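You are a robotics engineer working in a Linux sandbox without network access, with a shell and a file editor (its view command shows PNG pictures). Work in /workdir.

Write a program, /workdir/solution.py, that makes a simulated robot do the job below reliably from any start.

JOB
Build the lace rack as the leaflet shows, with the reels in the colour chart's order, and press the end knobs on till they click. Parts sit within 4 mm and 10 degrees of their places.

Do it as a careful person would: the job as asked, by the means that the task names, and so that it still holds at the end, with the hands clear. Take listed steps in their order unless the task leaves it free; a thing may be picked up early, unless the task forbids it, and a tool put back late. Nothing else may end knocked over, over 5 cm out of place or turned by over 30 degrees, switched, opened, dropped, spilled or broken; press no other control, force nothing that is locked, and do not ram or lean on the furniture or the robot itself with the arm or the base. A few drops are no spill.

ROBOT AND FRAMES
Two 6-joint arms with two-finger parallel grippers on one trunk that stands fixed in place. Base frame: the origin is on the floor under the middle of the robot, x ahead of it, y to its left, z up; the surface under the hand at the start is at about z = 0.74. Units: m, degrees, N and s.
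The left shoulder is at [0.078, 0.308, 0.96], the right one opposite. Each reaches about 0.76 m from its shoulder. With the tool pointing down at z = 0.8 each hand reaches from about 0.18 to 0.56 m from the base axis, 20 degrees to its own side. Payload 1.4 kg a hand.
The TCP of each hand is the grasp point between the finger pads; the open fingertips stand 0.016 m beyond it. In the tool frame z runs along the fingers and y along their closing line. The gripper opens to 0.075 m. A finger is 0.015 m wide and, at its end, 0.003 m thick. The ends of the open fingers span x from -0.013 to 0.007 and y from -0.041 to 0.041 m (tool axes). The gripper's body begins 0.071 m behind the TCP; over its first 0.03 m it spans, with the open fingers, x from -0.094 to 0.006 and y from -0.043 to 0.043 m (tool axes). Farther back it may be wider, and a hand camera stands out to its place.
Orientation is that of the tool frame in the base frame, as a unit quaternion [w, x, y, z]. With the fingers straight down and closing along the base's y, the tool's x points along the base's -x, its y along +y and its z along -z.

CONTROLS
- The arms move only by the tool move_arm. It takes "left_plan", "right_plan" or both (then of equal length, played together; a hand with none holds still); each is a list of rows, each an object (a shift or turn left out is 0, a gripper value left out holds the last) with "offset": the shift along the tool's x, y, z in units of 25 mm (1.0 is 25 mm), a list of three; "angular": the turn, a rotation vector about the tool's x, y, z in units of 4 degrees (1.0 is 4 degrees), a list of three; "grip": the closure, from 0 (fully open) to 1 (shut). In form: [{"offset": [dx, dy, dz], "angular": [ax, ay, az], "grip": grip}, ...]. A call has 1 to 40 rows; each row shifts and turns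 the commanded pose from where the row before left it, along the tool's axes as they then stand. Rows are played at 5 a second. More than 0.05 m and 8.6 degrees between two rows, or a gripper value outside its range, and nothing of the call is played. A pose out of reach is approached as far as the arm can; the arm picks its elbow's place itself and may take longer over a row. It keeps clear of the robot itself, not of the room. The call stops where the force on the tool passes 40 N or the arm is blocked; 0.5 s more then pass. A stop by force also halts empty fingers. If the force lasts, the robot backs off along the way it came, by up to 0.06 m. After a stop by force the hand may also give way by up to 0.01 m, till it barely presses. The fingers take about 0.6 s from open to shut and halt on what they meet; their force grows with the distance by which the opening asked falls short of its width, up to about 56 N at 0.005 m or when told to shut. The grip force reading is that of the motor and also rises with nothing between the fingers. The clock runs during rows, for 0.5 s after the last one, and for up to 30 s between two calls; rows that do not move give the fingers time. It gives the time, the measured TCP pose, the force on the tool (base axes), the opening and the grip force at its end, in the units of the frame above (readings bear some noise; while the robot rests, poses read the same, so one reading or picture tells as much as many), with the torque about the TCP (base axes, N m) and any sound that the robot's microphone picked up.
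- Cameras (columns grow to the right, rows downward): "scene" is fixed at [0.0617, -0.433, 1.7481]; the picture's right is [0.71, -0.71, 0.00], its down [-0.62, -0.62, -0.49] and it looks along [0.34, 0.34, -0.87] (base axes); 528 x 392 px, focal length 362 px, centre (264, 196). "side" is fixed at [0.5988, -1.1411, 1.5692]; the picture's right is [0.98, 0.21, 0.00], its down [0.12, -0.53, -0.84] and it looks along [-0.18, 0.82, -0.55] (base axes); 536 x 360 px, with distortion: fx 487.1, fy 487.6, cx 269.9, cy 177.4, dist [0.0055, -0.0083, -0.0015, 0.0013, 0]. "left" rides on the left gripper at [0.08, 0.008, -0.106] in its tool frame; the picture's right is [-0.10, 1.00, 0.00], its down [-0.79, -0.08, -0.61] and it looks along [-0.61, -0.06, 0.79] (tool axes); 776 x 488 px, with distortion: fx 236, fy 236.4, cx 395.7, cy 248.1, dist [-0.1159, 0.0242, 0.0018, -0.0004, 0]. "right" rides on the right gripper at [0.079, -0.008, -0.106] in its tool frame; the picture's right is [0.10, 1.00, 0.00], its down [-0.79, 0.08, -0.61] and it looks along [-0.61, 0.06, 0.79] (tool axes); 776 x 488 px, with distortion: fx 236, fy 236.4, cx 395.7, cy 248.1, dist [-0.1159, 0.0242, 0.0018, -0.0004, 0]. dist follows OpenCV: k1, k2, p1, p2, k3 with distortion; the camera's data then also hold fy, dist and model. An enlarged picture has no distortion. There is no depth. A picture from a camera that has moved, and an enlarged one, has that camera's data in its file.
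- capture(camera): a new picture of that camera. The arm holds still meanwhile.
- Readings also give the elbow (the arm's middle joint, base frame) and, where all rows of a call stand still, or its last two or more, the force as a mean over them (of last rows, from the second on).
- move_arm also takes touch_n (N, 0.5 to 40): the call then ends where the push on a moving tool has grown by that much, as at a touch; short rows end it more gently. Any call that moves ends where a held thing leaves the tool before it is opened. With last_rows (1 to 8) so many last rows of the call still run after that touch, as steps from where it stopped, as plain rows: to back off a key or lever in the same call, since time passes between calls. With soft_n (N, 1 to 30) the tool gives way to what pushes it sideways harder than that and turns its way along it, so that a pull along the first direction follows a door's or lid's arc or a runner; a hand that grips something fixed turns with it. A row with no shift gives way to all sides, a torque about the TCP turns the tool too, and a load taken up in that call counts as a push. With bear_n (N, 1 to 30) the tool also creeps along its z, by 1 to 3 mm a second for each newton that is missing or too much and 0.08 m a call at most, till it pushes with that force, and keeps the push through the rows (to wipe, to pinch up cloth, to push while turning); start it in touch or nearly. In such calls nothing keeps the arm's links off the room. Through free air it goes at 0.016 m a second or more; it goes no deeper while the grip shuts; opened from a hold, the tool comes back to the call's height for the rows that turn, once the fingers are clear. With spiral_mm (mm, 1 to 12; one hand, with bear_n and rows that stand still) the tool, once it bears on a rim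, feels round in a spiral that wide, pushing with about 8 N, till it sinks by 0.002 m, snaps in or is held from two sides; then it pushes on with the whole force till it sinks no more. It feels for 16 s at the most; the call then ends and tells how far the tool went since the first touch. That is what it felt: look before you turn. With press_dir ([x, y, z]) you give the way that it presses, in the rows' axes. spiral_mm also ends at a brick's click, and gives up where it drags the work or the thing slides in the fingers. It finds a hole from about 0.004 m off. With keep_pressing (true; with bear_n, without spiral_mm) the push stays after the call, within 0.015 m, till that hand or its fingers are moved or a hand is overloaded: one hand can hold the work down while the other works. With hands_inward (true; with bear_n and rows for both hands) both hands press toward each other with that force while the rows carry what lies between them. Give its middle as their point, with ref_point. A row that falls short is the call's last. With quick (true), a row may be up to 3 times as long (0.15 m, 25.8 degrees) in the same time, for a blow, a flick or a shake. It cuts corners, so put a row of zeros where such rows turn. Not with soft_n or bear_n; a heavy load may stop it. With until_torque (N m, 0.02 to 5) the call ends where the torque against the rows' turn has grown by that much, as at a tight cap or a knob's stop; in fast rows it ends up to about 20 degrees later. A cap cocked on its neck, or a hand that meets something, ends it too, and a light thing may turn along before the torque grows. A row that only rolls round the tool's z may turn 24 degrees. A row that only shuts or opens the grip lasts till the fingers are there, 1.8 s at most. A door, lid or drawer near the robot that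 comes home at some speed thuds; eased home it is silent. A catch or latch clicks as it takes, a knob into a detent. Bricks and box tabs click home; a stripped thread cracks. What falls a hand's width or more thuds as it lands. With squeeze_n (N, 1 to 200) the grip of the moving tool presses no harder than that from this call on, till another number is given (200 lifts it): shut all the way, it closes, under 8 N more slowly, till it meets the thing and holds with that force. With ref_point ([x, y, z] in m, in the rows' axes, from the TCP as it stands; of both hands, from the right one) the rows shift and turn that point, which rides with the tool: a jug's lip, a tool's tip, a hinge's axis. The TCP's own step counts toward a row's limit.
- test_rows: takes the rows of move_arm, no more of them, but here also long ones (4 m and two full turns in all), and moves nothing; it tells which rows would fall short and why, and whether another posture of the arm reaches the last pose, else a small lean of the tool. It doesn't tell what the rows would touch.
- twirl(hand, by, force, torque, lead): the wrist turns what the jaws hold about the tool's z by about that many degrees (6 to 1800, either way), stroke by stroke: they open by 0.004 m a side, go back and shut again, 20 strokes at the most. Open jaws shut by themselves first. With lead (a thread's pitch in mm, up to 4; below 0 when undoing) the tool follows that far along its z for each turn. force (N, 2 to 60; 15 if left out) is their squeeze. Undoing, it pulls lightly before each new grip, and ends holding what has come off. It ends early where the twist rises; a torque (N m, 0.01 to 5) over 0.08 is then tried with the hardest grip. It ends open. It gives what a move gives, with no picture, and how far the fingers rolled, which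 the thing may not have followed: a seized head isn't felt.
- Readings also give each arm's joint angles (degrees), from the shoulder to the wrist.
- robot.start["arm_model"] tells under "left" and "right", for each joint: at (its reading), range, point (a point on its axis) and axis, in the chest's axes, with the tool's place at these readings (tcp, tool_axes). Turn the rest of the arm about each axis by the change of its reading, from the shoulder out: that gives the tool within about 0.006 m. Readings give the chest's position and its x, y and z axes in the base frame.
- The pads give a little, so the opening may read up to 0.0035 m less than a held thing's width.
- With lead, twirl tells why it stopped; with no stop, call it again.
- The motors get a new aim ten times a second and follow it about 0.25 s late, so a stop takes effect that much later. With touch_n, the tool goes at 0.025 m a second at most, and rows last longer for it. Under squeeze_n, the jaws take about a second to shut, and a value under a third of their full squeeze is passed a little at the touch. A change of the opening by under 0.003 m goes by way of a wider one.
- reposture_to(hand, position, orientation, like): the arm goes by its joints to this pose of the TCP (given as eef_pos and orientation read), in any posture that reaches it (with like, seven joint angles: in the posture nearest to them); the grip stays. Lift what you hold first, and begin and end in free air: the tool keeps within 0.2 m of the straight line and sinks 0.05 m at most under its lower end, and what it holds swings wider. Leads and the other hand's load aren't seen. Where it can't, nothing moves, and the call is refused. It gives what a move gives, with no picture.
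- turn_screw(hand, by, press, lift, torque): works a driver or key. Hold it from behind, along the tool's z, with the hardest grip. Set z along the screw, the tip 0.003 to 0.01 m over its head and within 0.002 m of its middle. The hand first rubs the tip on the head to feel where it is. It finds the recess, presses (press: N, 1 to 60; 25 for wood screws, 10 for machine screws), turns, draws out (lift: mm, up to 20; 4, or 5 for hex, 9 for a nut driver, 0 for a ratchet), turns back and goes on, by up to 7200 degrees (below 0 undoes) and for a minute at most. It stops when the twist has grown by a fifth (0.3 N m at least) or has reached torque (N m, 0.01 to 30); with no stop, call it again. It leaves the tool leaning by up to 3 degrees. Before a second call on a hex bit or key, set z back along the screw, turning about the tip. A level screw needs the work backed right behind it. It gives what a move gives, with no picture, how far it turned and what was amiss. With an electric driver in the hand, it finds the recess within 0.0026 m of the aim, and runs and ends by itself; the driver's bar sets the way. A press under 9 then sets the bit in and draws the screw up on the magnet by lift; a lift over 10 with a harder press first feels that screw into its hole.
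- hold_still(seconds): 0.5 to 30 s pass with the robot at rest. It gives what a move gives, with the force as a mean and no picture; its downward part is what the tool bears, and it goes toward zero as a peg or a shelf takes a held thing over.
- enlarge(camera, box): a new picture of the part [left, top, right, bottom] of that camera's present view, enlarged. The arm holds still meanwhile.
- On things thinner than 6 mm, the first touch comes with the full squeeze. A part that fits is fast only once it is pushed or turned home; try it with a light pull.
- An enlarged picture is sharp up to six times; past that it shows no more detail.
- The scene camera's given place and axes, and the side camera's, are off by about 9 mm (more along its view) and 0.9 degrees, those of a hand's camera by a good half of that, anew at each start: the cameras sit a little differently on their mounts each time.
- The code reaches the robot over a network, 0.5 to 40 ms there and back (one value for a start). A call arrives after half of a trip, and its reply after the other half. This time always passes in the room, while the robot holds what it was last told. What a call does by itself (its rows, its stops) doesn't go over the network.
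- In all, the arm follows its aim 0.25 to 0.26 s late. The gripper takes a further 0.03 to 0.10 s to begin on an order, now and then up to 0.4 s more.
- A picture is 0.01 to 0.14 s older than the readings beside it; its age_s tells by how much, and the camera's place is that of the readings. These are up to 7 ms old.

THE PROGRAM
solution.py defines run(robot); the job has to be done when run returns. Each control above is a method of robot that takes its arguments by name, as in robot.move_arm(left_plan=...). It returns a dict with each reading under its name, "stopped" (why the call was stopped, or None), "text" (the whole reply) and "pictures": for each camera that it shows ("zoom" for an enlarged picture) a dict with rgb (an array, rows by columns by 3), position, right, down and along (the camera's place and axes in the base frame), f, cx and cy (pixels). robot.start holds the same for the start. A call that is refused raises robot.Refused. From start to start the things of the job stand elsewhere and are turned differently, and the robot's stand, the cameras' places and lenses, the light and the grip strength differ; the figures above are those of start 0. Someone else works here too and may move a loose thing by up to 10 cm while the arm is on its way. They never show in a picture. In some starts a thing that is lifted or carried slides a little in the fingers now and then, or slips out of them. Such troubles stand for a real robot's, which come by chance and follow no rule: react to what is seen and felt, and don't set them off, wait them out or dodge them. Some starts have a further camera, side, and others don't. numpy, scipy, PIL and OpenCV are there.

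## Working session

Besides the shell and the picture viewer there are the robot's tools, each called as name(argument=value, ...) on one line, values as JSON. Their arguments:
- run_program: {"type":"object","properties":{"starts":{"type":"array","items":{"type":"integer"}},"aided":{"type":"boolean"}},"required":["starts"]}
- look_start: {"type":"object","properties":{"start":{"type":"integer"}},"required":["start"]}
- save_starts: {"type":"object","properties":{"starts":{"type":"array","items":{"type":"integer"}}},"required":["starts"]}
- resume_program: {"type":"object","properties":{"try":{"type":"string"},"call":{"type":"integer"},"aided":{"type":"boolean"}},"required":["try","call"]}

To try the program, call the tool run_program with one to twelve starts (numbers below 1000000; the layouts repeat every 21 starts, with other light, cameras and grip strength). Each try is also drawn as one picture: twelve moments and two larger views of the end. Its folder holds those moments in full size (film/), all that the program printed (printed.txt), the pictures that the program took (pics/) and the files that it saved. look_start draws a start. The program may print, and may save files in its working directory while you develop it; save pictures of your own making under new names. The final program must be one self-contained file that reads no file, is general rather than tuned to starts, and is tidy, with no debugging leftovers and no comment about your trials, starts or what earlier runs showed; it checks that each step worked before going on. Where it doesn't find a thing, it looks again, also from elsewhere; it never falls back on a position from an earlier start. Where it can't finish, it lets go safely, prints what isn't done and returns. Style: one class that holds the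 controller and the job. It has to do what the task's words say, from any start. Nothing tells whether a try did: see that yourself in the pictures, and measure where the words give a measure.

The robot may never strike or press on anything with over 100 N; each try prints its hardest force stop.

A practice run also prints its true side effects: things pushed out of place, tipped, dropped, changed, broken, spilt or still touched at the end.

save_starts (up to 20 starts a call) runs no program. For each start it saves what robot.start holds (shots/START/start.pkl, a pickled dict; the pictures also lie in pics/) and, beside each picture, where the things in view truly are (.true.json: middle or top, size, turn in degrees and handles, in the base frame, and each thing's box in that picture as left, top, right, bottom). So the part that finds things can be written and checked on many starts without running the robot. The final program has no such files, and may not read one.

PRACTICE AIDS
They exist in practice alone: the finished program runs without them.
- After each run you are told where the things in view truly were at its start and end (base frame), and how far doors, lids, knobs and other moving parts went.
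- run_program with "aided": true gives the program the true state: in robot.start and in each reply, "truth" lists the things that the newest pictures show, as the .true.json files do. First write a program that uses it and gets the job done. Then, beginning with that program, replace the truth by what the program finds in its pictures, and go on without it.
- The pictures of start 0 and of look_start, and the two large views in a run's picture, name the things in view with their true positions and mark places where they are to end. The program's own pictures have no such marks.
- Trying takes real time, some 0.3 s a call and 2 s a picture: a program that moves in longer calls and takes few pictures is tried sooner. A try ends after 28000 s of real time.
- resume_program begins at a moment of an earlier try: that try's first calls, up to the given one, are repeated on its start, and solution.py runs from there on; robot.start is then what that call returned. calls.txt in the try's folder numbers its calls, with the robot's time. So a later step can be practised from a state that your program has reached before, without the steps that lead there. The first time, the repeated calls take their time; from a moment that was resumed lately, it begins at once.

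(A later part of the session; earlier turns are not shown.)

```bash
cd /workdir; cat dev/src/20_belief.py dev/src/30_motion.py dev/src/40_find.py
```

```text
class LaceRack:
    """The controller and the job."""

    # Each arm's share of the filter, with how far off it may be at first.
    ERRORS = {'joints': np.array([1.2, 1.2, 1.2, 3, 3, 3]) * DEG, 'sag': np.array([0, 0.02, 0.03, 0.06, 0.06, 0]),
              'stand': np.full(3, 3 * MM), 'tool': spread((2, 2, 4), 0.5), 'wobble': spread(1.2, 0.3),
              'camera': spread((4, 4, 7), 0.5)}

    def __init__(self, robot):
        self.robot, self.rng = robot, np.random.default_rng(0)
        self.slots, sizes = {}, []
        shares = [((hand, kind), size) for hand in SIDE for kind, size in self.ERRORS.items()]
        for key, size in shares + [(name, np.zeros(6)) for name in SHAPES]:
            self.slots[key] = slice(len(sizes), len(sizes) + len(size))
            sizes += list(size)
        self.state, self.cover = np.zeros(len(sizes)), np.diag(np.square(sizes))
        self.parent, self.local, self.arms = {}, {}, {}
        for hand in SIDE:
            tool, picture = self.read_tool(robot.start, hand), robot.start['pictures'][hand]
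            self.arms[hand] = SimpleNamespace(
                joints=inverse(hand, tool), command=tool, width=OPEN, held=None, sense=np.zeros(6),
                lead=np.array([-LAG, LAG]), push=np.zeros(6), mount=inv(tool) @ self.read_camera(picture),
                lens=self.make_view(hand, picture), table=None)
        self.done = []

    # ------------------------------------------------------------ what is where

    @staticmethod
    def read_tool(reply, hand):
        w, *axis = unit(np.array(reply[hand + '_orientation'], float))
        return pose(reply[hand + '_eef_pos'], np.eye(3) + 2 * w * skew(axis) + 2 * skew(axis) @ skew(axis))

    @staticmethod
    def read_camera(picture):
        left, _, right = np.linalg.svd(np.array([picture['right'], picture['down'], picture['along']]).T)
        return pose(picture['position'], left @ right)

    def error(self, hand, kind):
        return self.state[self.slots[hand, kind]]

    def chain(self, name):
        """The true pose of a hand, of (hand, 'camera') or of a part, and how it moves with the filter's state."""
        if name is None:
            return np.eye(4), np.zeros((6, len(self.state)))
        if name in SIDE:
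            joints = self.arms[name].joints
            lever = self.levers(name, joints)
            flange, motion = forward(name, joints + self.error(name, 'joints') + lever * self.error(name, 'sag'))
            rates = np.zeros((6, len(self.state)))
            rates[:, self.slots[name, 'joints']], rates[:, self.slots[name, 'sag']] = motion, motion * lever
            rates[:3, self.slots[name, 'stand']] = flange[:3, :3].T
            rates[:, self.slots[name, 'tool']] = rates[:, self.slots[name, 'wobble']] = np.eye(6)
            tool = nudge(self.error(name, 'tool') + self.error(name, 'wobble'))
            return pose(self.error(name, 'stand')) @ flange @ tool, rates
        parent, local = (self.parent[name], self.local[name]) if name in SHAPES else (name[0], self.arms[name[0]].mount)
        frame, rates = self.chain(parent)
        local = local @ nudge(self.state[self.slots[name]])
        rates = seen_from(local) @ rates
        rates[:, self.slots[name]] = np.eye(6)
        return frame @ local, rates

    @staticmethod
    def levers(hand, joints):
        tool, motion = forward(hand, joints)
        return tool[2, :3] @ motion[:3]

    def where(self, name, seen_by=None):
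        return inv(self.chain(seen_by)[0]) @ self.chain(name)[0]

    def joints_for(self, hand, tool):
        """The joint readings at which the tool truly has this pose."""
        flange = pose(-self.error(hand, 'stand')) @ tool @ inv(nudge(self.error(hand, 'tool') + self.error(hand, 'wobble')))
        joints = inverse(hand, flange) - self.error(hand, 'joints')
        return joints - self.levers(hand, joints) * self.error(hand, 'sag')

    def tool_at(self, hand, joints):
        """The true pose of the tool at these joint readings."""
        true = joints + self.error(hand, 'joints') + self.levers(hand, joints) * self.error(hand, 'sag')
        return (pose(self.error(hand, 'stand')) @ forward(hand, true)[0]
                @ nudge(self.error(hand, 'tool') + self.error(hand, 'wobble')))

    def put(self, name, parent, local, doubt, axes=None):
        """Starts a part's estimate afresh: on the table (parent None), in a hand or on another part."""
        slot = self.slots[name]
        self.parent[name], self.local[name] = parent, local
        self.state[slot] = self.cover[slot] = self.cover[:, slot] = 0
        self.loosen(name, doubt, axes)

    def loosen(self, key, doubt, axes=None):
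        """Adds doubt to an estimate, in its own axes or in those given."""
        root = np.diag(doubt) if axes is None else seen_from(inv(axes) @ self.where(key)) * doubt
        self.cover[self.slots[key], self.slots[key]] += root @ root.T

    def take_joints(self, hand, joints):
        """Notes a new reading. The play in the joints forgets itself as the arm moves."""
        arm, slot = self.arms[hand], self.slots[hand, 'wobble']
        kept = np.exp(-np.maximum(np.abs(joints - arm.joints) - 0.15 * DEG, 0).sum() / (25 * DEG))
        self.state[slot] *= kept
        self.cover[slot] *= kept
        self.cover[:, slot] *= kept
        self.loosen((hand, 'wobble'), self.ERRORS['wobble'] * np.sqrt(1 - kept ** 2))
        arm.joints = joints

    def solids(self, leave_out=()):
        """The solids of all known parts but those left out, in the base frame."""
        found = [moved(SHAPES[name].solids, self.where(name)) for name in self.parent if name not in leave_out]
        return np.vstack(found + [box((-500, 1500), (-1500, 1500), (0, TABLE / MM))[None]])

    def hand_solids(self, hand):
        return moved(finger_shape(self.arms[hand].width).solids, self.where(hand))

    # ------------------------------------------------------------ measuring

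    @staticmethod
    def make_view(hand, picture):
        return SimpleNamespace(hand=hand, rgb=picture['rgb'], fx=picture['f'], fy=picture.get('fy', picture['f']),
                               cx=picture['cx'], cy=picture['cy'], dist=picture.get('dist', np.zeros(5)), blurred={})

    def picture(self, hand, points=None, border=12):
        """A picture from a hand's camera, enlarged round these points if any are given."""
        arm = self.arms[hand]
        pixels = np.zeros((0, 2)) if points is None else project(arm.lens, apply(inv(self.where((hand, 'camera'))), points))
        pixels = pixels[pixels[:, 0] > 0]
        size = np.array(arm.lens.rgb.shape[1::-1])
        part = max(((np.ptp(pixels, axis=0) + 2 * border) / size).max(), 1 / 5) if len(pixels) else 1
        if part < 0.6:
            corner = np.clip((pixels.min(0) + pixels.max(0) - part * size) / 2, 0, (1 - part) * size)
            window = [int(v) for v in np.r_[corner, corner + part * size]]
            picture = self.robot.enlarge(camera=hand, box=window)['pictures']['zoom']
        else:
            picture = self.robot.capture(camera=hand)['pictures'][hand]
        self.take_joints(hand, inverse(hand, self.read_camera(picture) @ inv(arm.mount)))
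        view = self.make_view(hand, picture)
        view.joints, view.width = arm.joints, arm.width
        return view

    def in_front(self, view, leave_out=()):
        """All that may hide a part, in the camera's axes."""
        hands = [self.hand_solids(hand) - [0, 0, 0, 1.5 * MM] for hand in SIDE]
        parts = self.solids(leave_out)[:-1] + [0, 0, 0, 0.3 * MM]
        return moved(np.vstack(hands + [parts]), inv(self.where((view.hand, 'camera'))))

    def relative(self, name, seen_by):
        """A pose in another's axes, and how it moves with the filter's state."""
        (frame, rates), (origin, origin_rates) = self.chain(name), self.chain(seen_by)
        placed = inv(origin) @ frame
        return placed, rates - seen_from(placed) @ origin_rates

    def match(self, view, name):
        """Fits a part's edges, or the hand's own fingers, to a picture without changing the estimate."""
        own = name in SIDE
        placed, rates = self.relative(name, (view.hand, 'camera'))
        noise = np.diag(spread(0.25, 0.12) ** 2)
        fit = fit_edges(view, finger_shape(self.arms[name].width) if own else SHAPES[name], placed,
                        rates @ self.cover @ rates.T + noise, None if own else self.in_front(view, [name]), self.rng)
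        if fit:
            fit.name, fit.camera, fit.noise = name, (view.hand, 'camera'), noise
        return fit

    def accept(self, fit):
        """Updates the filter with a fit."""
        before = self.state.copy()
        for _ in range(3):
            placed, rates = self.relative(fit.name, fit.camera)
            shared = self.cover @ rates.T
            gain = shared @ inv(np.eye(6) + fit.information @ (rates @ shared + fit.noise))
            miss = gap(placed, fit.pose) + rates @ (self.state - before)
            self.state = before + gain @ (fit.information @ miss + fit.pull)
        self.cover = self.cover - gain @ fit.information @ shared.T
        self.cover = (self.cover + self.cover.T) / 2

    def measure(self, view, name, least=0.45):
        """Measures a part in a picture, and tells whether it is there."""
        fit = self.match(view, name)
        good = fit is not None and fit.support >= least and fit.surprise < 6
        if good:
            self.accept(fit)
        return good

    def look(self, hand, names, points=None):
        """Takes a picture, enlarged on the points or else on the parts, and returns the parts that it confirms."""
        if points is None:
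            points = np.vstack([apply(self.where(name), SHAPES[name].edges[:, :3]) for name in names])
        view = self.picture(hand, points)
        return [name for name in names if self.measure(view, name)]

    # ------------------------------------------------------------ moving

    def send(self, hand, rows):
        reply = self.robot.move_arm(**{hand + '_plan': rows})
        arm, tool = self.arms[hand], self.read_tool(reply, hand)
        self.take_joints(hand, inverse(hand, tool))
        arm.width = min(reply[hand + '_grip_width'], OPEN)
        if reply['stopped']:
            arm.command, arm.sense, arm.push = tool, np.zeros(6), np.zeros(6)
            raise Trouble('the %s arm stopped: %s' % (hand, reply['stopped']))
        return reply

    def play(self, hand, path, push=None, free=True):
        """Leads the joints along a path, allowing for their friction, the load and a wanted push.

        push is a force and a torque about the TCP, in the base frame. In free air the friction is learnt.
        """
        arm = self.arms[hand]
        push, anchor, stirred, rows = np.zeros(6) if push is None else push, arm.joints, np.zeros(6, bool), []
        if arm.held:
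            middle = apply(self.where(arm.held, hand), SHAPES[arm.held].middle)
        for i, joints in enumerate(path):
            moving = np.abs(joints - anchor) > 0.08 * DEG
            arm.sense, anchor = np.where(moving, np.sign(joints - anchor), arm.sense), np.where(moving, joints, anchor)
            stirred |= moving
            tool, motion = forward(hand, joints)
            wrench = arm.push + (push - arm.push) * (i + 1) / len(path)
            wrench = (wrench.reshape(2, 3) @ tool[:3, :3]).ravel()
            if arm.held:
                weight = SHAPES[arm.held].weight * tool[2, :3]
                wrench = wrench + np.r_[weight, np.cross(middle, weight)]
            lead = arm.lead.mean(0) + arm.sense * (arm.lead[1] - arm.lead[0]) / 2
            aim = np.clip(joints + lead + motion.T @ wrench / STIFFNESS, LOWEST - [0, 0, 6, 3, 3, 3] * np.array(DEG),
                          HIGHEST + 3 * DEG)
            rows += self.rows_to(hand, forward(hand, aim)[0])
        arm.push = push
        for first in range(0, len(rows), 40):
            reply = self.send(hand, rows[first:first + 40])
        if free:
            miss = np.clip(path[-1] - arm.joints, -1.5 * DEG, 1.5 * DEG) * stirred
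            arm.lead += miss * np.where(arm.sense == [[-1], [1]], 0.7, 0.35)
            half = np.clip((arm.lead[1] - arm.lead[0]) / 2, 0.5 * LAG, 1.4 * LAG)
            arm.lead = np.clip(arm.lead.mean(0), -3 * DEG, 3 * DEG) + np.array([-half, half])
        return reply

    def rows_to(self, hand, goal):
        arm = self.arms[hand]
        step = gap(arm.command, goal)
        count = int(max(norm(step[:3]) / 0.048, norm(step[3:]) / (8.3 * DEG))) + 1
        arm.command = goal
        return [{'offset': [float(v) for v in step[:3] @ pose(turn=step[3:] * i / count)[:3, :3] / count / 0.025],
                 'angular': [float(v) for v in step[3:] / count / (4 * DEG)]} for i in range(count)]

    def line(self, hand, goal, pace=15 * MM, push=None, free=True):
        """Moves the tool straight to a pose, by about pace a row."""
        start = self.where(hand)
        step = gap(start, goal)
        count = int(max(norm(step[:3]), 0.2 * norm(step[3:])) / pace) + 2
        path = [self.joints_for(hand, start @ nudge(step * part)) for part in eased(count)]
        if leeway(path[-1]) < -4:
            raise Trouble('the %s hand cannot reach' % hand)
        return self.play(hand, path, push, free)

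    def settle(self, hand, goal, point=(0, 0, 0), within=1.5 * MM):
        """Corrects until a point that rides with the tool is where the goal pose puts it."""
        point = np.asarray(point, float)
        for _ in range(4):
            if norm(apply(self.where(hand), point) - apply(goal, point)) < within:
                break
            self.play(hand, [self.joints_for(hand, goal)])

    def grip(self, hand, width):
        """Opens the fingers to a width, or shuts them with 0, and returns the width that they have then."""
        self.send(hand, [{'grip': float(1 - width / OPEN)}])
        return self.arms[hand].width

    def skin(self, hand, width=None):
        """Points on the hand and on what it holds, in the tool's axes."""
        arm = self.arms[hand]
        points = finger_shape(arm.width if width is None else width).skin
        return np.vstack([points, apply(self.where(arm.held, hand), SHAPES[arm.held].skin)]) if arm.held else points

    def travel(self, hand, goal, pace=28 * MM):
        """Goes by the joints to a pose or to joint angles, arching over whatever stands in the way."""
        arm = self.arms[hand]
        start, end = arm.joints, goal if goal.ndim == 1 else self.joints_for(hand, goal)
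        points, solids = self.skin(hand), np.vstack([self.solids([arm.held]), self.hand_solids(OTHER[hand])])

        def room(joints):
            return distance(apply(self.tool_at(hand, joints), points), solids).min()

        def way(parts, lift):
            rise = np.minimum(1, 5 * np.minimum(parts, 1 - parts))
            across = np.clip((parts - 0.08) / 0.84, 0, 1) if lift else parts
            path = start + across[:, None] * (end - start)
            path[:, 1] -= lift * DEG * np.sin(rise * np.pi / 2)
            return path

        parts = np.linspace(0, 1, 21)
        wanted = np.minimum(25 * MM, np.minimum(room(start) + 0.1 * parts, room(end) + 0.1 * (1 - parts)) - 2 * MM)
        best = -np.inf, 0
        for lift in (0, 6, 12, 18, 25, 32):
            best = max(best, (min(room(joints) - need for joints, need in zip(way(parts, lift), wanted)), -lift))
            if best[0] >= 0:
                break
        tools = [forward(hand, joints)[0] for joints in way(parts, -best[1])]
        steps = np.array([gap(a, b) for a, b in zip(tools, tools[1:])])
        length = np.r_[0, np.cumsum(np.maximum(norm(steps[:, :3], axis=1), 0.28 * norm(steps[:, 3:], axis=1)) + 1e-6)]
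        count = int(length[-1] / pace) + 3
        self.play(hand, way(np.interp(eased(count) * length[-1], length, parts), -best[1]))

    def park(self, hand):
        self.travel(hand, np.array([25 * SIDE[hand], -8, 100, 76, 0, 25 * SIDE[hand]]) * DEG)


    # ------------------------------------------------------------ finding

    def sweep(self, hand):
        """Pictures of the hand's side of the table. The first time, the fingers show how the camera sits."""
        arm, side, views, fingers = self.arms[hand], SIDE[hand], [], []
        self.grip(hand, OPEN)
        for x, y, yaw, tilt in ((0.29, 0.4, 5, 10), (0.33, 0.18, 45, 20), (0.3, 0.06, -10, 10)):
            self.travel(hand, downward((x, y * side, 1.01), yaw * side, tilt))
            views.append(self.picture(hand))
            if arm.table is None:
                fingers.append(self.picture(hand, apply(self.where(hand), finger_shape(OPEN).edges[:, :3]), 25))
        if arm.table is None:
            fingers[-1].rgb = np.max([view.rgb for view in fingers], 0)
            self.measure(fingers[-1], hand)
            points = lattice(np.arange(250, 560, 10), np.arange(-500, 600, 10), [TABLE / MM])
            seen = np.vstack([self.tints_at(view, points) for view in views])
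            arm.table = np.median(seen[seen[:, 2] > np.percentile(seen[:, 2], 60)], 0)
        self.park(hand)
        return views

    def camera_of(self, view):
        return self.tool_at(view.hand, view.joints) @ self.where((view.hand, 'camera'), view.hand)

    def tints_at(self, view, points):
        pixels = np.rint(project(view, apply(inv(self.camera_of(view)), points))).astype(int)
        return tints(view.rgb[pixels[:, 1], pixels[:, 0]][pixels[:, 0] > 0])

    @contextmanager
    def back_at(self, view):
        """Takes the estimate of an arm back to the moment of a picture."""
        arm = self.arms[view.hand]
        joints, width, arm.width = arm.joints, arm.width, view.width
        self.take_joints(view.hand, view.joints)
        yield
        self.take_joints(view.hand, joints)
        arm.width = width

    def prepare(self, view, leave_out):
        """Gives a picture its colours, and blanks the fingers and the parts that are known."""
        view.camera, view.tints = self.camera_of(view), tints(view.rgb) - self.arms[view.hand].table
        fingers = finger_shape(view.width).skin[:-39]
        bodies = [apply(self.where(view.hand, (view.hand, 'camera')), half) for half in
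                  (fingers[fingers[:, 1] > 0], fingers[fingers[:, 1] < 0], fingers[fingers[:, 2] < -0.05])]
        bodies += [apply(inv(view.camera) @ self.where(name), SHAPES[name].edges[:, :3])
                   for name in self.parent if name not in leave_out + ['base']]
        free = np.ones(view.rgb.shape[:2], np.uint8)
        for body in bodies:
            pixels = project(view, body)
            if (pixels[:, 0] > 0).sum() > 2:
                cv2.fillConvexPoly(free, cv2.convexHull(pixels[pixels[:, 0] > 0].astype(np.int32)), 0)
        view.free = free > 0

    def try_spot(self, name, frame, views, keep=False):
        """How well a part's edges fit the nearest pictures at this pose; with keep, the fits are taken."""
        self.put(name, None, frame, spread((7, 7, 3 if name in REELS else 0.5), (0.2, 0.2, 5)), pose(frame[:3, 3]))
        supports = []
        for view in sorted(views, key=lambda view: norm(view.camera[:3, 3] - frame[:3, 3])):
            with self.back_at(view):
                fit = self.match(view, name)
                if fit and fit.count > len(SHAPES[name].edges) / 8:
                    supports.append(fit.support)
                    if keep and fit.support > 0.45:
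                        self.accept(fit)
            if len(supports) == 2:
                break
        if not keep:
            del self.parent[name]
        return np.mean(supports) if supports else 0

    def find(self, names, views, ways=1):
        """Searches pictures for parts of one kind, in so many ways of lying. Tells whether all were found."""
        missing, ranked = list(names), []
        for name in names:
            self.parent.pop(name, None)
        for view in views:
            self.prepare(view, missing)
        for rest in rests(names[0])[:ways]:
            for score, spot in likely_spots(names[0], rest, views, 3 + 2 * len(names), self.rng):
                frame = on_table(spot) @ rest
                if score > 0.2:
                    ranked.append((score + self.try_spot(names[0], frame, views), frame))
                    self.note('  candidate', names[0], score, ranked[-1][0], spot * [1000, 1000, 1 / DEG])
        for merit, frame in sorted(ranked, key=lambda pair: -pair[0]):
            points = apply(frame, SHAPES[names[0]].skin)
            taken = self.parent and np.percentile(distance(points, self.solids()[:-1]), 20) < 3 * MM
            if missing and merit > (1.1 if names[0] in KNOBS else 0.85) and not taken:
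                self.try_spot(missing.pop(0), frame, views, True)
        return not missing

    def colour_of(self, frame, views):
        """The colour of the lace on a reel at this pose."""
        seen = []
        for view in views:
            eye = apply(inv(frame), self.camera_of(view)[:3, 3])
            lace = hoops((-2.5, 0, 2.5), 27.6, 36)
            sight = unit(eye - lace)
            lace = lace[(sight * lace * (Y + Z)).sum(1) > 0.4 * 27.6 * MM]
            points = apply(frame, lace)
            points = points[points[:, 2] > frame[2, 3] + 15 * MM * (1 - abs(frame[2, 0])) - 5 * MM]
            seen.append(self.tints_at(view, points) - self.arms[view.hand].table)
        seen = np.vstack(seen)
        return np.median(seen, 0) if len(seen) else np.zeros(3)

    def find_reels(self, views):
        """Finds the tray of reels and tells the reels apart."""
        if not self.find(['reels'], views):
            return False
        frames = [self.where('reels') @ pose(cradle) for cradle in CRADLES]
        del self.parent['reels']
        colours = np.array([self.colour_of(frame, views) for frame in frames])
        unlike = norm((colours[:, None] - [TINTS[reel] for reel in REELS]) * [1, 1, 0.4], axis=2)
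        for slot, reel in zip(*linear_sum_assignment(unlike)):
            self.put(REELS[reel], None, frames[slot], spread(2, (0.1, 1, 2)))
            self.note('  reel', REELS[reel], unlike[slot, reel], np.sort(unlike[slot])[:2] * 100)
        return True

    def survey(self):
        for hand in SIDE:
            self.park(hand)
        views = {hand: self.sweep(hand) for hand in SIDE}
        self.read_survey(views)

    def read_survey(self, views):
        left, right = views['left'], views['right']
        self.find(['base'], left[1:])
        for view in right[::-1] + left[:1]:
            with self.back_at(view):
                self.measure(view, 'base', 0.6)
        self.find(['upright'], left)
        self.find_reels(right)
        self.find(RODS, left)
        self.find(KNOBS, left + right[1:])
```

```bash
cd /workdir; cat dev/src/50_job.py dev/dbg.py dev/f2.py dev/sv.py dev/build.py solution.py; cat dev/t1.py
```

```text
    # ------------------------------------------------------------ taking and letting go

    def ease(self, hand, tool, points, solids):
        """How comfortable a tool pose is: below 0 it is out of reach or hits something."""
        reach = leeway(self.joints_for(hand, tool)) / 15
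        room = distance(apply(tool, points), solids).min() / (8 * MM) if reach > 0 else reach
        return min(reach, room, 1) * (1.2 + 0.15 * min(abs(reach), 2) - 0.4 * tool[2, 2])

    def best_turn(self, hand, name, frame, hold, width):
        """The easiest of the tool poses that hold a part at this pose, and its ease."""
        points, solids = finger_shape(width).skin, self.solids([name])
        tools = [frame @ turn @ hold for turn in turns(name)]
        eases = [self.ease(hand, tool, points, solids) for tool in tools]
        return tools[int(np.argmax(eases))], max(eases)

    def pick(self, hand, name, hold, width):
        """Takes a part with the tool at the pose hold in its axes, or turned as the part's symmetry allows."""
        arm = self.arms[hand]
        self.grip(hand, max(width + 20 * MM, 26 * MM))
        tool, _ = self.best_turn(hand, name, self.where(name), hold, arm.width)
        grasp = inv(self.where(name)) @ tool
        self.travel(hand, pose(70 * MM * Z) @ tool)
        self.look(hand, [name])
        self.line(hand, pose(30 * MM * Z) @ self.where(name) @ grasp)
        self.look(hand, [name])
        self.line(hand, self.where(name) @ grasp, 8 * MM)
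        self.settle(hand, self.where(name) @ grasp, within=2 * MM)
        self.note('at grasp', name, gap(self.where(name) @ grasp, self.where(hand)), self.grip(hand, 0))
        arm.held = name
        self.put(name, hand, inv(hold), spread((3, 0.5, 3), (1.5, 4, 1.5)), self.where(hand))
        self.line(hand, pose(45 * MM * Z) @ self.where(hand), 10 * MM)

    def note(self, *words):
        pass

    def tool_for(self, hand, parent, local):
        """The tool pose that puts the held part at a pose in a parent's axes."""
        return self.where(parent) @ local @ self.where(hand, self.arms[hand].held)

    def place_turn(self, hand, parent, local):
        """The held part's place, turned as is easiest for the arm."""
        arm = self.arms[hand]
        hold = self.where(hand, arm.held)
        tool, _ = self.best_turn(hand, arm.held, self.where(parent) @ local, hold, arm.width)
        return inv(self.where(parent)) @ tool @ inv(hold)

    def let_go(self, hand, parent, doubt, width):
        arm = self.arms[hand]
        name, arm.held = arm.held, None
        self.put(name, parent, self.where(name, parent), doubt)
        self.grip(hand, width)

    def watch(self, hand, point, yaw, tilt, away, ahead=20):
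        """Points a hand's camera so that a point lies this far away, ahead degrees off the fingers' line."""
        camera = self.arms[hand].mount[:3, 3] + away * (spin(Y, -ahead)[:3, 2])
        self.travel(hand, downward(point, yaw, tilt) @ pose(-camera))

    def miss(self, name, parent, local, point=(0, 0, 0)):
        """How far a point of a part is from where the pose local would put it, in the parent's axes."""
        return apply(self.where(name, parent), np.array(point)) - apply(local, np.array(point))

    def lead_to(self, hand, parent, local, pace=8 * MM, free=True, push=None):
        """Moves the held part straight to a pose in a parent's axes."""
        return self.line(hand, self.tool_for(hand, parent, local), pace, push, free)

    def line_up(self, hand, parent, local, point, across, within):
        """Corrects until the held part's leading point is in line."""
        for _ in range(4):
            self.lead_to(hand, parent, local)
            miss = self.miss(self.arms[hand].held, parent, local, point)
            self.note('  line up', miss / MM)
            if norm(miss * across) < within:
                break

    # ------------------------------------------------------------ the steps

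    def seat_upright(self):
        """Sets the low end's corner into the slot, draws it against the slot's end and lowers the rest."""
        def at(along, height, lean):
            return pose((SLOT, along * MM, WALL + height * MM)) @ spin(X, lean)

        home, both = pose((SLOT, 0, PLATE)), ['base', 'upright']
        self.watch('right', apply(self.where('base'), home[:3, 3] + 20 * MM * Z), 75, 45, 0.36, 18)
        self.travel('left', self.tool_for('left', 'base', at(5, 30, 3)))
        for _ in range(4):
            for height in (16, 9.5):
                for hand in ('right', 'left'):
                    self.look(hand, both)
                self.line_up('left', 'base', at(5, height, 3), -0.1125 * Y, X, 0.8 * MM if height < 10 else 4 * MM)
            for step in (at(5, -2, 3), at(-6, -2, 3), at(-6, -9, -0.5), at(-2, -24, 0)):
                self.lead_to('left', 'base', step, 5 * MM, False)
                self.note('  by joints', gap(step, self.where('upright', 'base')))
            self.loosen('upright', spread(2, 3), self.where('left'))
            if self.look('right', both) == both and self.miss('upright', 'base', home)[2] < 5 * MM:
                break
            self.note('MISSED SLOT', gap(home, self.where('upright', 'base')))
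            self.lead_to('left', 'base', at(5, 22, 3))
        else:
            raise Trouble('the upright does not go into the slot')
        self.lead_to('left', 'base', home, free=False, push=np.r_[-15 * Z, 0, 0, 0])
        self.line('left', self.where('left'), free=False)
        self.let_go('left', 'base', spread(1, 1), 50 * MM)
        self.put('upright', 'base', home, spread(0.4, 0.3))
        self.line('left', pose(80 * MM * Z) @ self.where('left'))
        if 'upright' not in self.look('right', both):
            raise Trouble('the upright is not in its place')

    def fit_rod(self, level, name):
        """Starts a rod in its hole, lets go and pushes it home by its head."""
        def at(depth):
            return pose(HOLES[level] + (depth * MM - BOARD_HALF - ROD_HALF) * X) @ turn

        def behind_head(short):
            return self.where('upright') @ downward(HOLES[level] - (short * MM + 6 * MM + BOARD_HALF + HEAD) * X + 6 * MM * Z, 180, -5)

        turn = np.eye(4)
        turn = inv(at(0)) @ self.place_turn('left', 'upright', at(0))
        self.watch('right', apply(self.where('upright'), HOLES[level] - 0.04 * X), 60, 30, 0.36, 18)
        self.travel('left', self.tool_for('left', 'upright', at(-40)))
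        parts = ['upright', 'base', name]
        for _ in range(4):
            self.look('left', parts)
            self.note('tip', self.miss(name, 'upright', at(0), ROD_HALF * X) / MM)
            self.look('right', parts)
            self.note('tip', self.miss(name, 'upright', at(0), ROD_HALF * X) / MM)
            self.true(name)
            self.lead_to('left', 'upright', at(-10))
            self.look('left', parts)
            self.line_up('left', 'upright', at(-4), ROD_HALF * X, Y + Z, 1.2 * MM)
            self.lead_to('left', 'upright', at(16), 4 * MM, False)
            self.note('by joints', self.miss(name, 'upright', at(0), ROD_HALF * X) / MM)
            self.loosen(name, spread(1, 1), self.where('left'))
            self.look('left', parts)
            self.note('seen', self.miss(name, 'upright', at(0), ROD_HALF * X) / MM)
            self.true(name)
            if self.miss(name, 'upright', at(0), ROD_HALF * X)[0] > 7 * MM:
                break
            self.note('MISSED HOLE')
            self.lead_to('left', 'upright', at(-40))
        else:
            raise Trouble('the rod does not go into its hole')
        self.lead_to('left', 'upright', at(36), 6 * MM, False)
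        self.note('by joints', self.miss(name, 'upright', at(0), ROD_HALF * X) / MM)
        self.let_go('left', 'upright', spread(1, 1), 36 * MM)
        self.line('left', pose(30 * MM * Z) @ self.where('left'))
        self.line('left', pose(30 * MM * Z) @ behind_head(95))
        self.grip('left', 4 * MM)
        self.line('left', behind_head(95))
        self.look('left', parts)
        self.true(name)
        for short in (50, 20, -5):
            reply = self.line('left', behind_head(short), 8 * MM, free=False)
            self.note('pushed', short, gap(behind_head(short), self.where('left')), reply['left_force'])
        reply = self.line('left', behind_head(0), push=np.r_[10 * self.where('upright')[:3, 0], 0, 0, 0], free=False)
        self.note('pressed', gap(behind_head(0), self.where('left')), reply['left_force'])
        self.line('left', pose(20 * MM * Z) @ behind_head(40), free=False)
        self.put(name, 'upright', at(116), spread((3, 0.4, 0.4), (0.1, 1, 1)))
        self.grip('left', 50 * MM)
        self.look('left', parts)
        self.note('home', self.miss(name, 'upright', at(116)) / MM)
        self.true(name)

    def thread_reel(self, level, name):
        """Threads a reel on a rod, as far as the fingers allow."""
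        def at(depth):
            return pose((ROD_HALF + REEL_HALF - depth * MM) * X) @ turn

        rod, turn, count = RODS[level], np.eye(4), CHART[level].index(name)
        turn = inv(at(20)) @ self.place_turn('right', rod, at(20))
        self.travel('right', self.tool_for('right', rod, at(-25)))
        parts = ['upright', 'base', rod, name]
        for _ in range(4):
            self.look('right', parts)
            self.note('bore', self.miss(name, rod, at(0)) / MM)
            self.lead_to('right', rod, at(-10))
            self.look('right', [rod, name])
            self.note('bore', self.miss(name, rod, at(0)) / MM)
            self.true(name)
            self.line_up('right', rod, at(-4), (0, 0, 0), Y + Z, 1.5 * MM)
            self.lead_to('right', rod, at(18), 5 * MM, False)
            self.note('by joints', self.miss(name, rod, at(0)) / MM)
            self.loosen(name, spread(1, 1), self.where('right'))
            self.look('right', [rod, name])
            self.note('seen', self.miss(name, rod, at(0)) / MM)
            if self.miss(name, rod, at(0))[0] < -10 * MM:
                break
            self.note('MISSED ROD')
            self.lead_to('right', rod, at(-25))
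        else:
            raise Trouble('the reel does not go on its rod')
        depth = 88 - 18 * count - 9
        reply = self.lead_to('right', rod, at(depth), 8 * MM, False)
        self.note('by joints', self.miss(name, rod, at(depth)) / MM, reply['right_force'])
        self.let_go('right', rod, spread(2, 3), 25 * MM)
        self.line('right', self.where('right') @ pose(-30 * MM * Z))
        self.look('right', [rod] + list(CHART[level][:count + 1]))
        for reel in CHART[level][:count + 1]:
            self.true(reel)


def turns(name):
    """The turns that leave a part as it is."""
    if name in ('base', 'upright'):
        return [np.eye(4)]
    rolls = [spin(X, angle) for angle in range(0, 360, 10)]
    return rolls + [spin(Z, 180) @ roll for roll in rolls if name in REELS]
"""dev wrapper: logs every picture with the filter's state, prints to trace.txt"""
import pickle, copy, time, os, traceback
from job import *
np.set_printoptions(suppress=True, precision=1, linewidth=170)
def mmdeg(v): return np.r_[v[:3]/MM, v[3:]/DEG]
class Spy:
    def __init__(s, r): s.r=r; s.start=r.start; s.Refused=r.Refused; s.last=r.start; s.truth=r.start.get('truth'); s.t=0; s.n=0
    def __getattr__(s, k):
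        f=getattr(s.r,k)
        def g(**a):
            out=f(**a); s.n+=1; s.last=out; s.t=out.get('t',s.t)
            if out.get('truth'): s.truth=out['truth']
            if k not in('capture','enlarge'):
                ex=[l for l in out['text'].split('\n') if not l.startswith(('left_','right_','chest','t:','truth')) and 'joints allow' not in l]
                if ex: s.owner.say('  >>',ex)
            return out
        return g
class Dbg(LaceRack):
    def __init__(s, robot):
        spy=Spy(robot); spy.owner=s; s.log=open('trace.txt','a'); s.npic=0; os.makedirs('v',exist_ok=True); super().__init__(spy)
    def say(s,*a): print('%5.0f %3d'%(s.robot.t,s.robot.n),*a,file=s.log,flush=True)
    def snap(s): return copy.deepcopy({k:v for k,v in s.__dict__.items() if k not in('robot','log')})
    def picture(s,hand,*a,**k):
        v=super().picture(hand,*a,**k); s.npic+=1; v.n=s.npic; d=s.snap()
        for arm in d['arms'].values(): arm.lens.rgb=np.zeros((488,776,0),np.uint8); arm.lens.blurred={}
        pickle.dump((d,v,s.robot.truth),open('v/%03d.pkl'%s.npic,'wb')); return v
    def match(s,view,name):
        T=s.where(name,(view.hand,'camera')); f=super().match(view,name)
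        if f: s.say('   pic',getattr(view,'n',0),view.hand,'z%.1f'%(view.fx/236),name,'n',f.count,'sup %.2f sur %.1f'%(f.support,f.surprise),mmdeg(gap(T,f.pose)))
        else: s.say('   pic',getattr(view,'n',0),view.hand,name,'not in view')
        return f
    def true(s,name):
        key={'base':'base','upright':'upright'}.get(name,'rod' if name in RODS else 'reel' if name in REELS else 'knob')
        T=s.where(name); c=apply(T,np.array({'base':[0,0,.017],'upright':[0,0,.084]}.get(name,[0,0,0.])))
        ts=sorted([t for t in s.robot.truth or [] if key in t['name']],key=lambda t:norm(t['centre']-c))
        if ts: s.say('   truth',name,(np.array(ts[0]['centre'])/MM),'yaw',ts[0]['yaw'],'tilt',ts[0].get('tilt'),'| belief-truth',(c-ts[0]['centre'])/MM,'yaw %.1f'%heading(T))
        return ts[0] if ts else None
def restore(run,n,cls=LaceRack):
    import glob
    d,v,tr=pickle.load(open(glob.glob('/workdir/runs/%s/v/%03d.pkl'%(run,n))[0],'rb')); s=cls.__new__(cls); s.__dict__.update(d); return s,v,tr
def overlay(v,fits):
    im=v.rgb.copy()
    for f in fits:
        if f:
            for p,g in zip(f.pixels,f.supports): cv2.circle(im,(int(p[0]*8),int(p[1]*8)),9,(0,255,0) if g>0.3 else (255,0,0),-1,cv2.LINE_AA,3)
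    return im
def show(ims,cols=2,scale=1,name='m'):
    import mont; mont.mont(ims,'/workdir/pics/%s.png'%name,cols,scale)
import json, glob
def truth_of(start):
    th={}
    for f in glob.glob(f'/workdir/shots/{start%21}/**/*.true.json',recursive=True):
        d=json.load(open(f)); d=d if isinstance(d,list) else d.get('things',d)
        for t in d: th[(t['name'],tuple(np.round(t['centre'],2)))]=t
    g=lambda n:[t for (k,_),t in th.items() if n in k]; out={}
    for n in('base','upright'): t=g(n)[0]; out[n]=pose([*t['centre'][:2],TABLE])@spin(Z,t['yaw'])
    for n,t in zip(RODS,sorted(g('rod'),key=lambda t:t['centre'][0])): out[n]=pose(t['centre'])@spin(Z,(t['yaw']+90)%180-180)
    C=np.array([t['centre'] for t in g('reel')]); D=C[:,None]-C; m=(np.abs(norm(D,axis=2)-0.055)<0.004)&(D[...,1]>0); a=unit(D[m].mean(0)); u=np.cross(a,Z)
    A_,U=C@a,C@u; grid=[['black','yellow','teal','green'],['blue','brown','purple','pink'],['grey','red','white','orange']]
    i=np.round((U-U.min())/0.09); j=np.round((A_.max()-A_)/0.055); o=(C-i[:,None]*0.09*u+j[:,None]*0.055*a).mean(0)
    for i in range(3):
        for j in range(4): out[grid[i][j]]=pose(o+i*0.09*u-j*0.055*a)@spin(Z,np.arctan2(a[1],a[0])/DEG)
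    return out
class Off(Dbg):
    def say(s,*a):
        if s.verbose: print(*a)
    verbose=True
    def goto(s,run,n):
        d,v,_=restore(run,n)
        for h in SIDE: s.take_joints(h,d.arms[h].joints); s.arms[h].width=d.arms[h].width
        return v
def _note(s,*w): s.say(*[mmdeg(x) if isinstance(x,np.ndarray) and x.shape==(6,) else ('%.4f'%x if isinstance(x,float) else x) for x in w])
Dbg.note=_note
def _save(s,tag):
    d=s.snap(); pickle.dump((d,s.robot.n),open('ck_%s.pkl'%tag,'wb')); s.say('CHECKPOINT',tag,'call',s.robot.n); print('ck',tag,s.robot.n)
Dbg.save=_save
def load(robot,run,tag,cls=None):
    cls=cls or Dbg; s=cls.__new__(cls); d,n=pickle.load(open('/workdir/runs/%s/ck_%s.pkl'%(run,tag),'rb')); s.__dict__.update(d)
    s.robot=Spy(robot); s.robot.owner=s; s.robot.n=n; s.log=open('trace.txt','a'); os.makedirs('v',exist_ok=True); return s
def cheat_survey(s,start):
    T=truth_of(start)
    for h in SIDE: s.park(h)
    for n in T: s.put(n,None,T[n],spread((1,1,0.3),(0.1,0.1,0.5)) if n in('base','upright') else spread(1,(0.1,0.5,1.5)))
    for h,k in SIDE.items():
        zs=[]; ws=[]
        for p,yaw,t in(([0.30,0.06*k,1.0],-10*k,10),([0.33,0.18*k,1.0],45*k,20),([0.29,0.40*k,1.01],5*k,10)):
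            s.travel(h,downward(p,yaw,t)); v=s.picture(h)
            for n in('base','upright'): s.measure(v,n,0.6)
            zs.append(s.picture(h,apply(s.where(h),finger_shape(OPEN).edges[:,:3]),border=25))
        zs[-1].rgb=np.max([z.rgb for z in zs],0); s.measure(zs[-1],h)
        s.park(h)
from dbg import *
import sys
class O(Off):
    def grip(s,*a): pass
    def park(s,h): pass
    def travel(s,h,T): pass
    def picture(s,h,pts=None,b=0):
        s.k+=1; v=s.goto(s.run,s.k); v.joints,v.width=s.arms[h].joints,s.arms[h].width; return v
    def match(s,*a): return LaceRack.match(s,*a)
def fresh(run):
    st=int(run.split('start')[1]); d,_,_=restore(run,1); r=SimpleNamespace(start=pickle.load(open('/workdir/shots/%d/start.pkl'%(st%21),'rb'))); s=O.__new__(O); LaceRack.__init__(s,r); s.run=run; s.k=0
    for h in SIDE: s.arms[h].mount=d.arms[h].mount; s.arms[h].lens=d.arms[h].lens
    return s
if __name__=='__main__':
  for st in [int(a) for a in sys.argv[2].split(',')]:
    s=fresh('%s_start%d'%(sys.argv[1],st)); s.verbose=len(sys.argv)>3; T=truth_of(st); t0=time.time(); s.survey(); out=[]
    for n in ['base','upright']+RODS+REELS:
        if n not in s.parent: out.append(n+' MISSING'); continue
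        W=s.where(n); t=min([T[k] for k in (RODS if n in RODS else [n])],key=lambda t:norm(t[:3,3]-W[:3,3])); per=180 if n in REELS else 360
        out.append('%.0f/%.0f'%(norm(t[:3,3]-W[:3,3])/MM,(heading(W)-heading(t)+per/2)%per-per/2))
    print(st,' '.join(out),[(s.where(k)[:2,3]*1000).astype(int).tolist() for k in KNOBS if k in s.parent],'%.0fs'%(time.time()-t0))
from dbg import *
import sys
run=sys.argv[1]; ns=[int(x) for x in sys.argv[2].split(',')]; names=sys.argv[3].split(',') if len(sys.argv)>3 and sys.argv[3] else []
ims=[]
for n in ns:
    s,v,_=restore(run,n,Off); ims.append(overlay(v,[s.match(v,k) for k in names]))
show(ims,2 if len(ims)>1 else 1,float(sys.argv[4]) if len(sys.argv)>4 else 1)
import glob
open('/workdir/dev/job.py','w').write(''.join(open(f).read() for f in sorted(glob.glob('/workdir/dev/src/*.py'))))
import sys; sys.path.insert(0,'/workdir/dev')
from dbg import *
def run(robot):
    s=Dbg(robot); cheat_survey(s,3)
    s.pick('left','upright',downward(np.array([0,10,121])*MM,90,15),0.028); s.look('left',['upright']); s.seat_upright(); s.true('upright')
    for i in(0,1,2):
        s.pick('left',RODS[i],downward(np.array([13,0,9])*MM,180,-20),0.004); s.look('left',[RODS[i]]); s.fit_rod(i,RODS[i])
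    s.park('left')
    for n in CHART[0]:
        s.pick('right',n,downward(np.array([0,0,26])*MM,90,0)@pose(3*MM*X),0.017); s.look('right',[n]); s.true(n); s.thread_reel(0,n)
from dbg import *
def upright(s):
    s.pick('left','upright',downward(np.array([0,10,121])*MM,90,15),0.028)
    s.look('left',['upright'])
    s.watch('right',apply(s.where('base'),np.array([SLOT,0,WALL])),75,45,0.36,18)
    at=lambda y,z,t:s.tool_for('left','base',pose((SLOT,y*MM,WALL+z*MM))@spin(X,t))
    s.travel('left',at(5,30,3))
    for z in(14,12):
        s.look('right',['base','upright']); s.look('left',['base','upright'])
        s.note('upright in base',gap(pose((SLOT,0,WALL)),s.where('upright','base')))
        s.line('left',at(5,z,3),8*MM)
    for w in((5,-2,3),(-6,-2,3),(-6,-9,-0.5),(-2,-24,0)):
        r=s.line('left',at(*w),5*MM,free=False); s.note('by joints',w,gap(pose((SLOT,0,WALL)),s.where('upright','base')),r['left_force'])
    s.loosen('upright',spread(2,2),'left'); s.look('right',['base','upright']); s.true('upright')
    s.note('seen',gap(pose((SLOT,0,PLATE)),s.where('upright','base')))
    r=s.line('left',at(0,-22,0),push=np.r_[0,0,-15,0,0,0.],free=False); s.say(r['left_force'])
    s.loosen('upright',spread(2,2),'left'); s.look('right',['base','upright']); s.true('upright')
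    s.note('pressed',gap(pose((SLOT,0,PLATE)),s.where('upright','base')))
    s.line('left',s.where('left'),free=False)
    s.let_go('left','base',spread(1,1),0.05)
    s.line('left',pose(0.08*Z)@s.where('left'))
    s.look('right',['base','upright']); s.true('upright')
    s.note('free',gap(pose((SLOT,0,PLATE)),s.where('upright','base')))
    s.save('up')
def rod(s,i,name=None):
    name=name or RODS[i]; hold=downward(np.array([-58,0,0])*MM,0,35)@pose(np.array([3,0,-7])*MM)
    s.pick('left',name,hold,0.02); s.look('left',[name]); s.true(name)
    home=pose(HOLES[i]+(ROD_HALF-HEAD-BOARD_HALF)*X); home=s.place_turn('left','upright',home)
    tipat=lambda d:pose((d*MM-2*ROD_HALF+HEAD)*X)@home
    at=lambda d:s.tool_for('left','upright',tipat(d))
    tip=lambda:(apply(s.where(name,'upright'),ROD_HALF*X)-HOLES[i]+BOARD_HALF*X)/MM
    near=lambda:np.vstack([apply(s.where(name),SHAPES[name].edges[:,:3]),apply(s.where('upright'),HOLES[i]+lattice([-14],(-30,30),(-15,32)))])
    s.travel('left',at(-35)); s.look('left',['upright','base',name]); s.say('tip',tip())
    s.line('left',at(-9),8*MM); s.look('left',['upright',name],near()); s.say('tip',tip()); s.true(name)
    s.line('left',at(-5),8*MM); s.look('left',['upright',name],near()); s.say('tip',tip()); s.true(name)
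    r=s.line('left',at(16),4*MM,free=False); s.say('by joints',tip(),r['left_force'])
    s.loosen(name,spread(1,1),'left'); s.look('left',['upright',name],near()); s.say('tip',tip()); s.true(name)
    s.save('tip%d'%i)
    if tip()[0]<6: return False
    for d in(45,75,102):
        r=s.line('left',at(d),8*MM,free=False); s.say(d,'by joints',tip(),r['left_force'])
    s.let_go('left','upright',spread(1,1),0.036)
    back=s.where('upright')@pose((-28*MM,0,-4*MM))@s.where('left','upright'); s.line('left',back)
    s.look('left',['upright',name],near()); s.say('tip',tip()); s.true(name)
    s.grip('left',0.004)
    push=lambda d:s.where('upright')@downward(HOLES[i]+(d*MM-BOARD_HALF-HEAD-18.5*MM)*X,0,35)
    r=s.line('left',push(4),5*MM,free=False); s.say('pushed',mmdeg(gap(push(0),s.where('left'))),r['left_force'])
    s.look('left',['upright'],near()); s.true(name)
    r=s.line('left',push(0),push=np.r_[s.where('upright')[:3,0]*10,0,0,0],free=False); s.say('pressed',mmdeg(gap(push(0),s.where('left'))),r['left_force'])
    s.line('left',push(-35),free=False); s.grip('left',0.05)
    s.put(name,'upright',home,spread((3,0.4,0.4),(0.1,1,1))); s.look('left',['upright',name]); s.say('tip',tip()); s.true(name); s.true('upright'); s.true('base')
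    s.save('rod%d'%i); return True
def rod(s,i,name=None):
    name=name or RODS[i]; hold=downward(np.array([13,0,9])*MM,180,-20)
    s.watch('right',apply(s.where('upright'),HOLES[i]-0.04*X),60,30,0.36,18)
    s.pick('left',name,hold,0.004); s.look('left',[name]); s.true(name)
    home=pose(HOLES[i]+(ROD_HALF-HEAD-BOARD_HALF)*X); home=s.place_turn('left','upright',home)
    tipat=lambda d:pose((d*MM-2*ROD_HALF+HEAD)*X)@home
    at=lambda d:s.tool_for('left','upright',tipat(d))
    tip=lambda:(apply(s.where(name,'upright'),ROD_HALF*X)-HOLES[i]+BOARD_HALF*X)/MM
    s.travel('left',at(-40)); s.look('left',['upright','base',name]); s.say('tip',tip())
    s.look('right',['upright','base',name]); s.say('tip',tip()); s.true(name)
    s.line('left',at(-9),8*MM); s.look('left',['upright','base',name]); s.say('tip',tip()); s.true(name)
    s.line('left',at(-5),8*MM); s.look('left',['upright',name]); s.say('tip',tip()); s.true(name)
    r=s.line('left',at(16),4*MM,free=False); s.say('by joints',tip(),r['left_force'])
    s.loosen(name,spread(1,1),'left'); s.look('left',['upright',name]); s.say('tip',tip()); s.true(name)
    if tip()[0]<6: return False
    r=s.line('left',at(36),6*MM,free=False); s.say('by joints',tip(),r['left_force'])
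    s.let_go('left','upright',spread(1,1),0.036)
    push=lambda d:s.where('upright')@downward(HOLES[i]+((d-6)*MM-BOARD_HALF-HEAD)*X+6*MM*Z,180,-5)
    s.line('left',pose(0.035*Z)@s.where('left')); s.line('left',pose(0.035*Z)@push(-95)); s.grip('left',0.004); s.line('left',push(-95))
    s.look('left',['upright',name]); s.say('tip',tip()); s.true(name)
    for d in(-50,-20,5):
        r=s.line('left',push(d),8*MM,free=False); s.say('pushed',d,mmdeg(gap(push(d),s.where('left'))),r['left_force'])
    s.look('left',['upright']); s.true(name)
    r=s.line('left',push(0),push=np.r_[s.where('upright')[:3,0]*10,0,0,0],free=False); s.say('pressed',mmdeg(gap(push(0),s.where('left'))),r['left_force'])
    s.line('left',push(-35),free=False); s.grip('left',0.05)
    s.put(name,'upright',home,spread((3,0.4,0.4),(0.1,1,1))); s.look('left',['upright',name]); s.say('tip',tip()); s.true(name); s.true('upright'); s.true('base')
    s.save('rod%d'%i); return True
```

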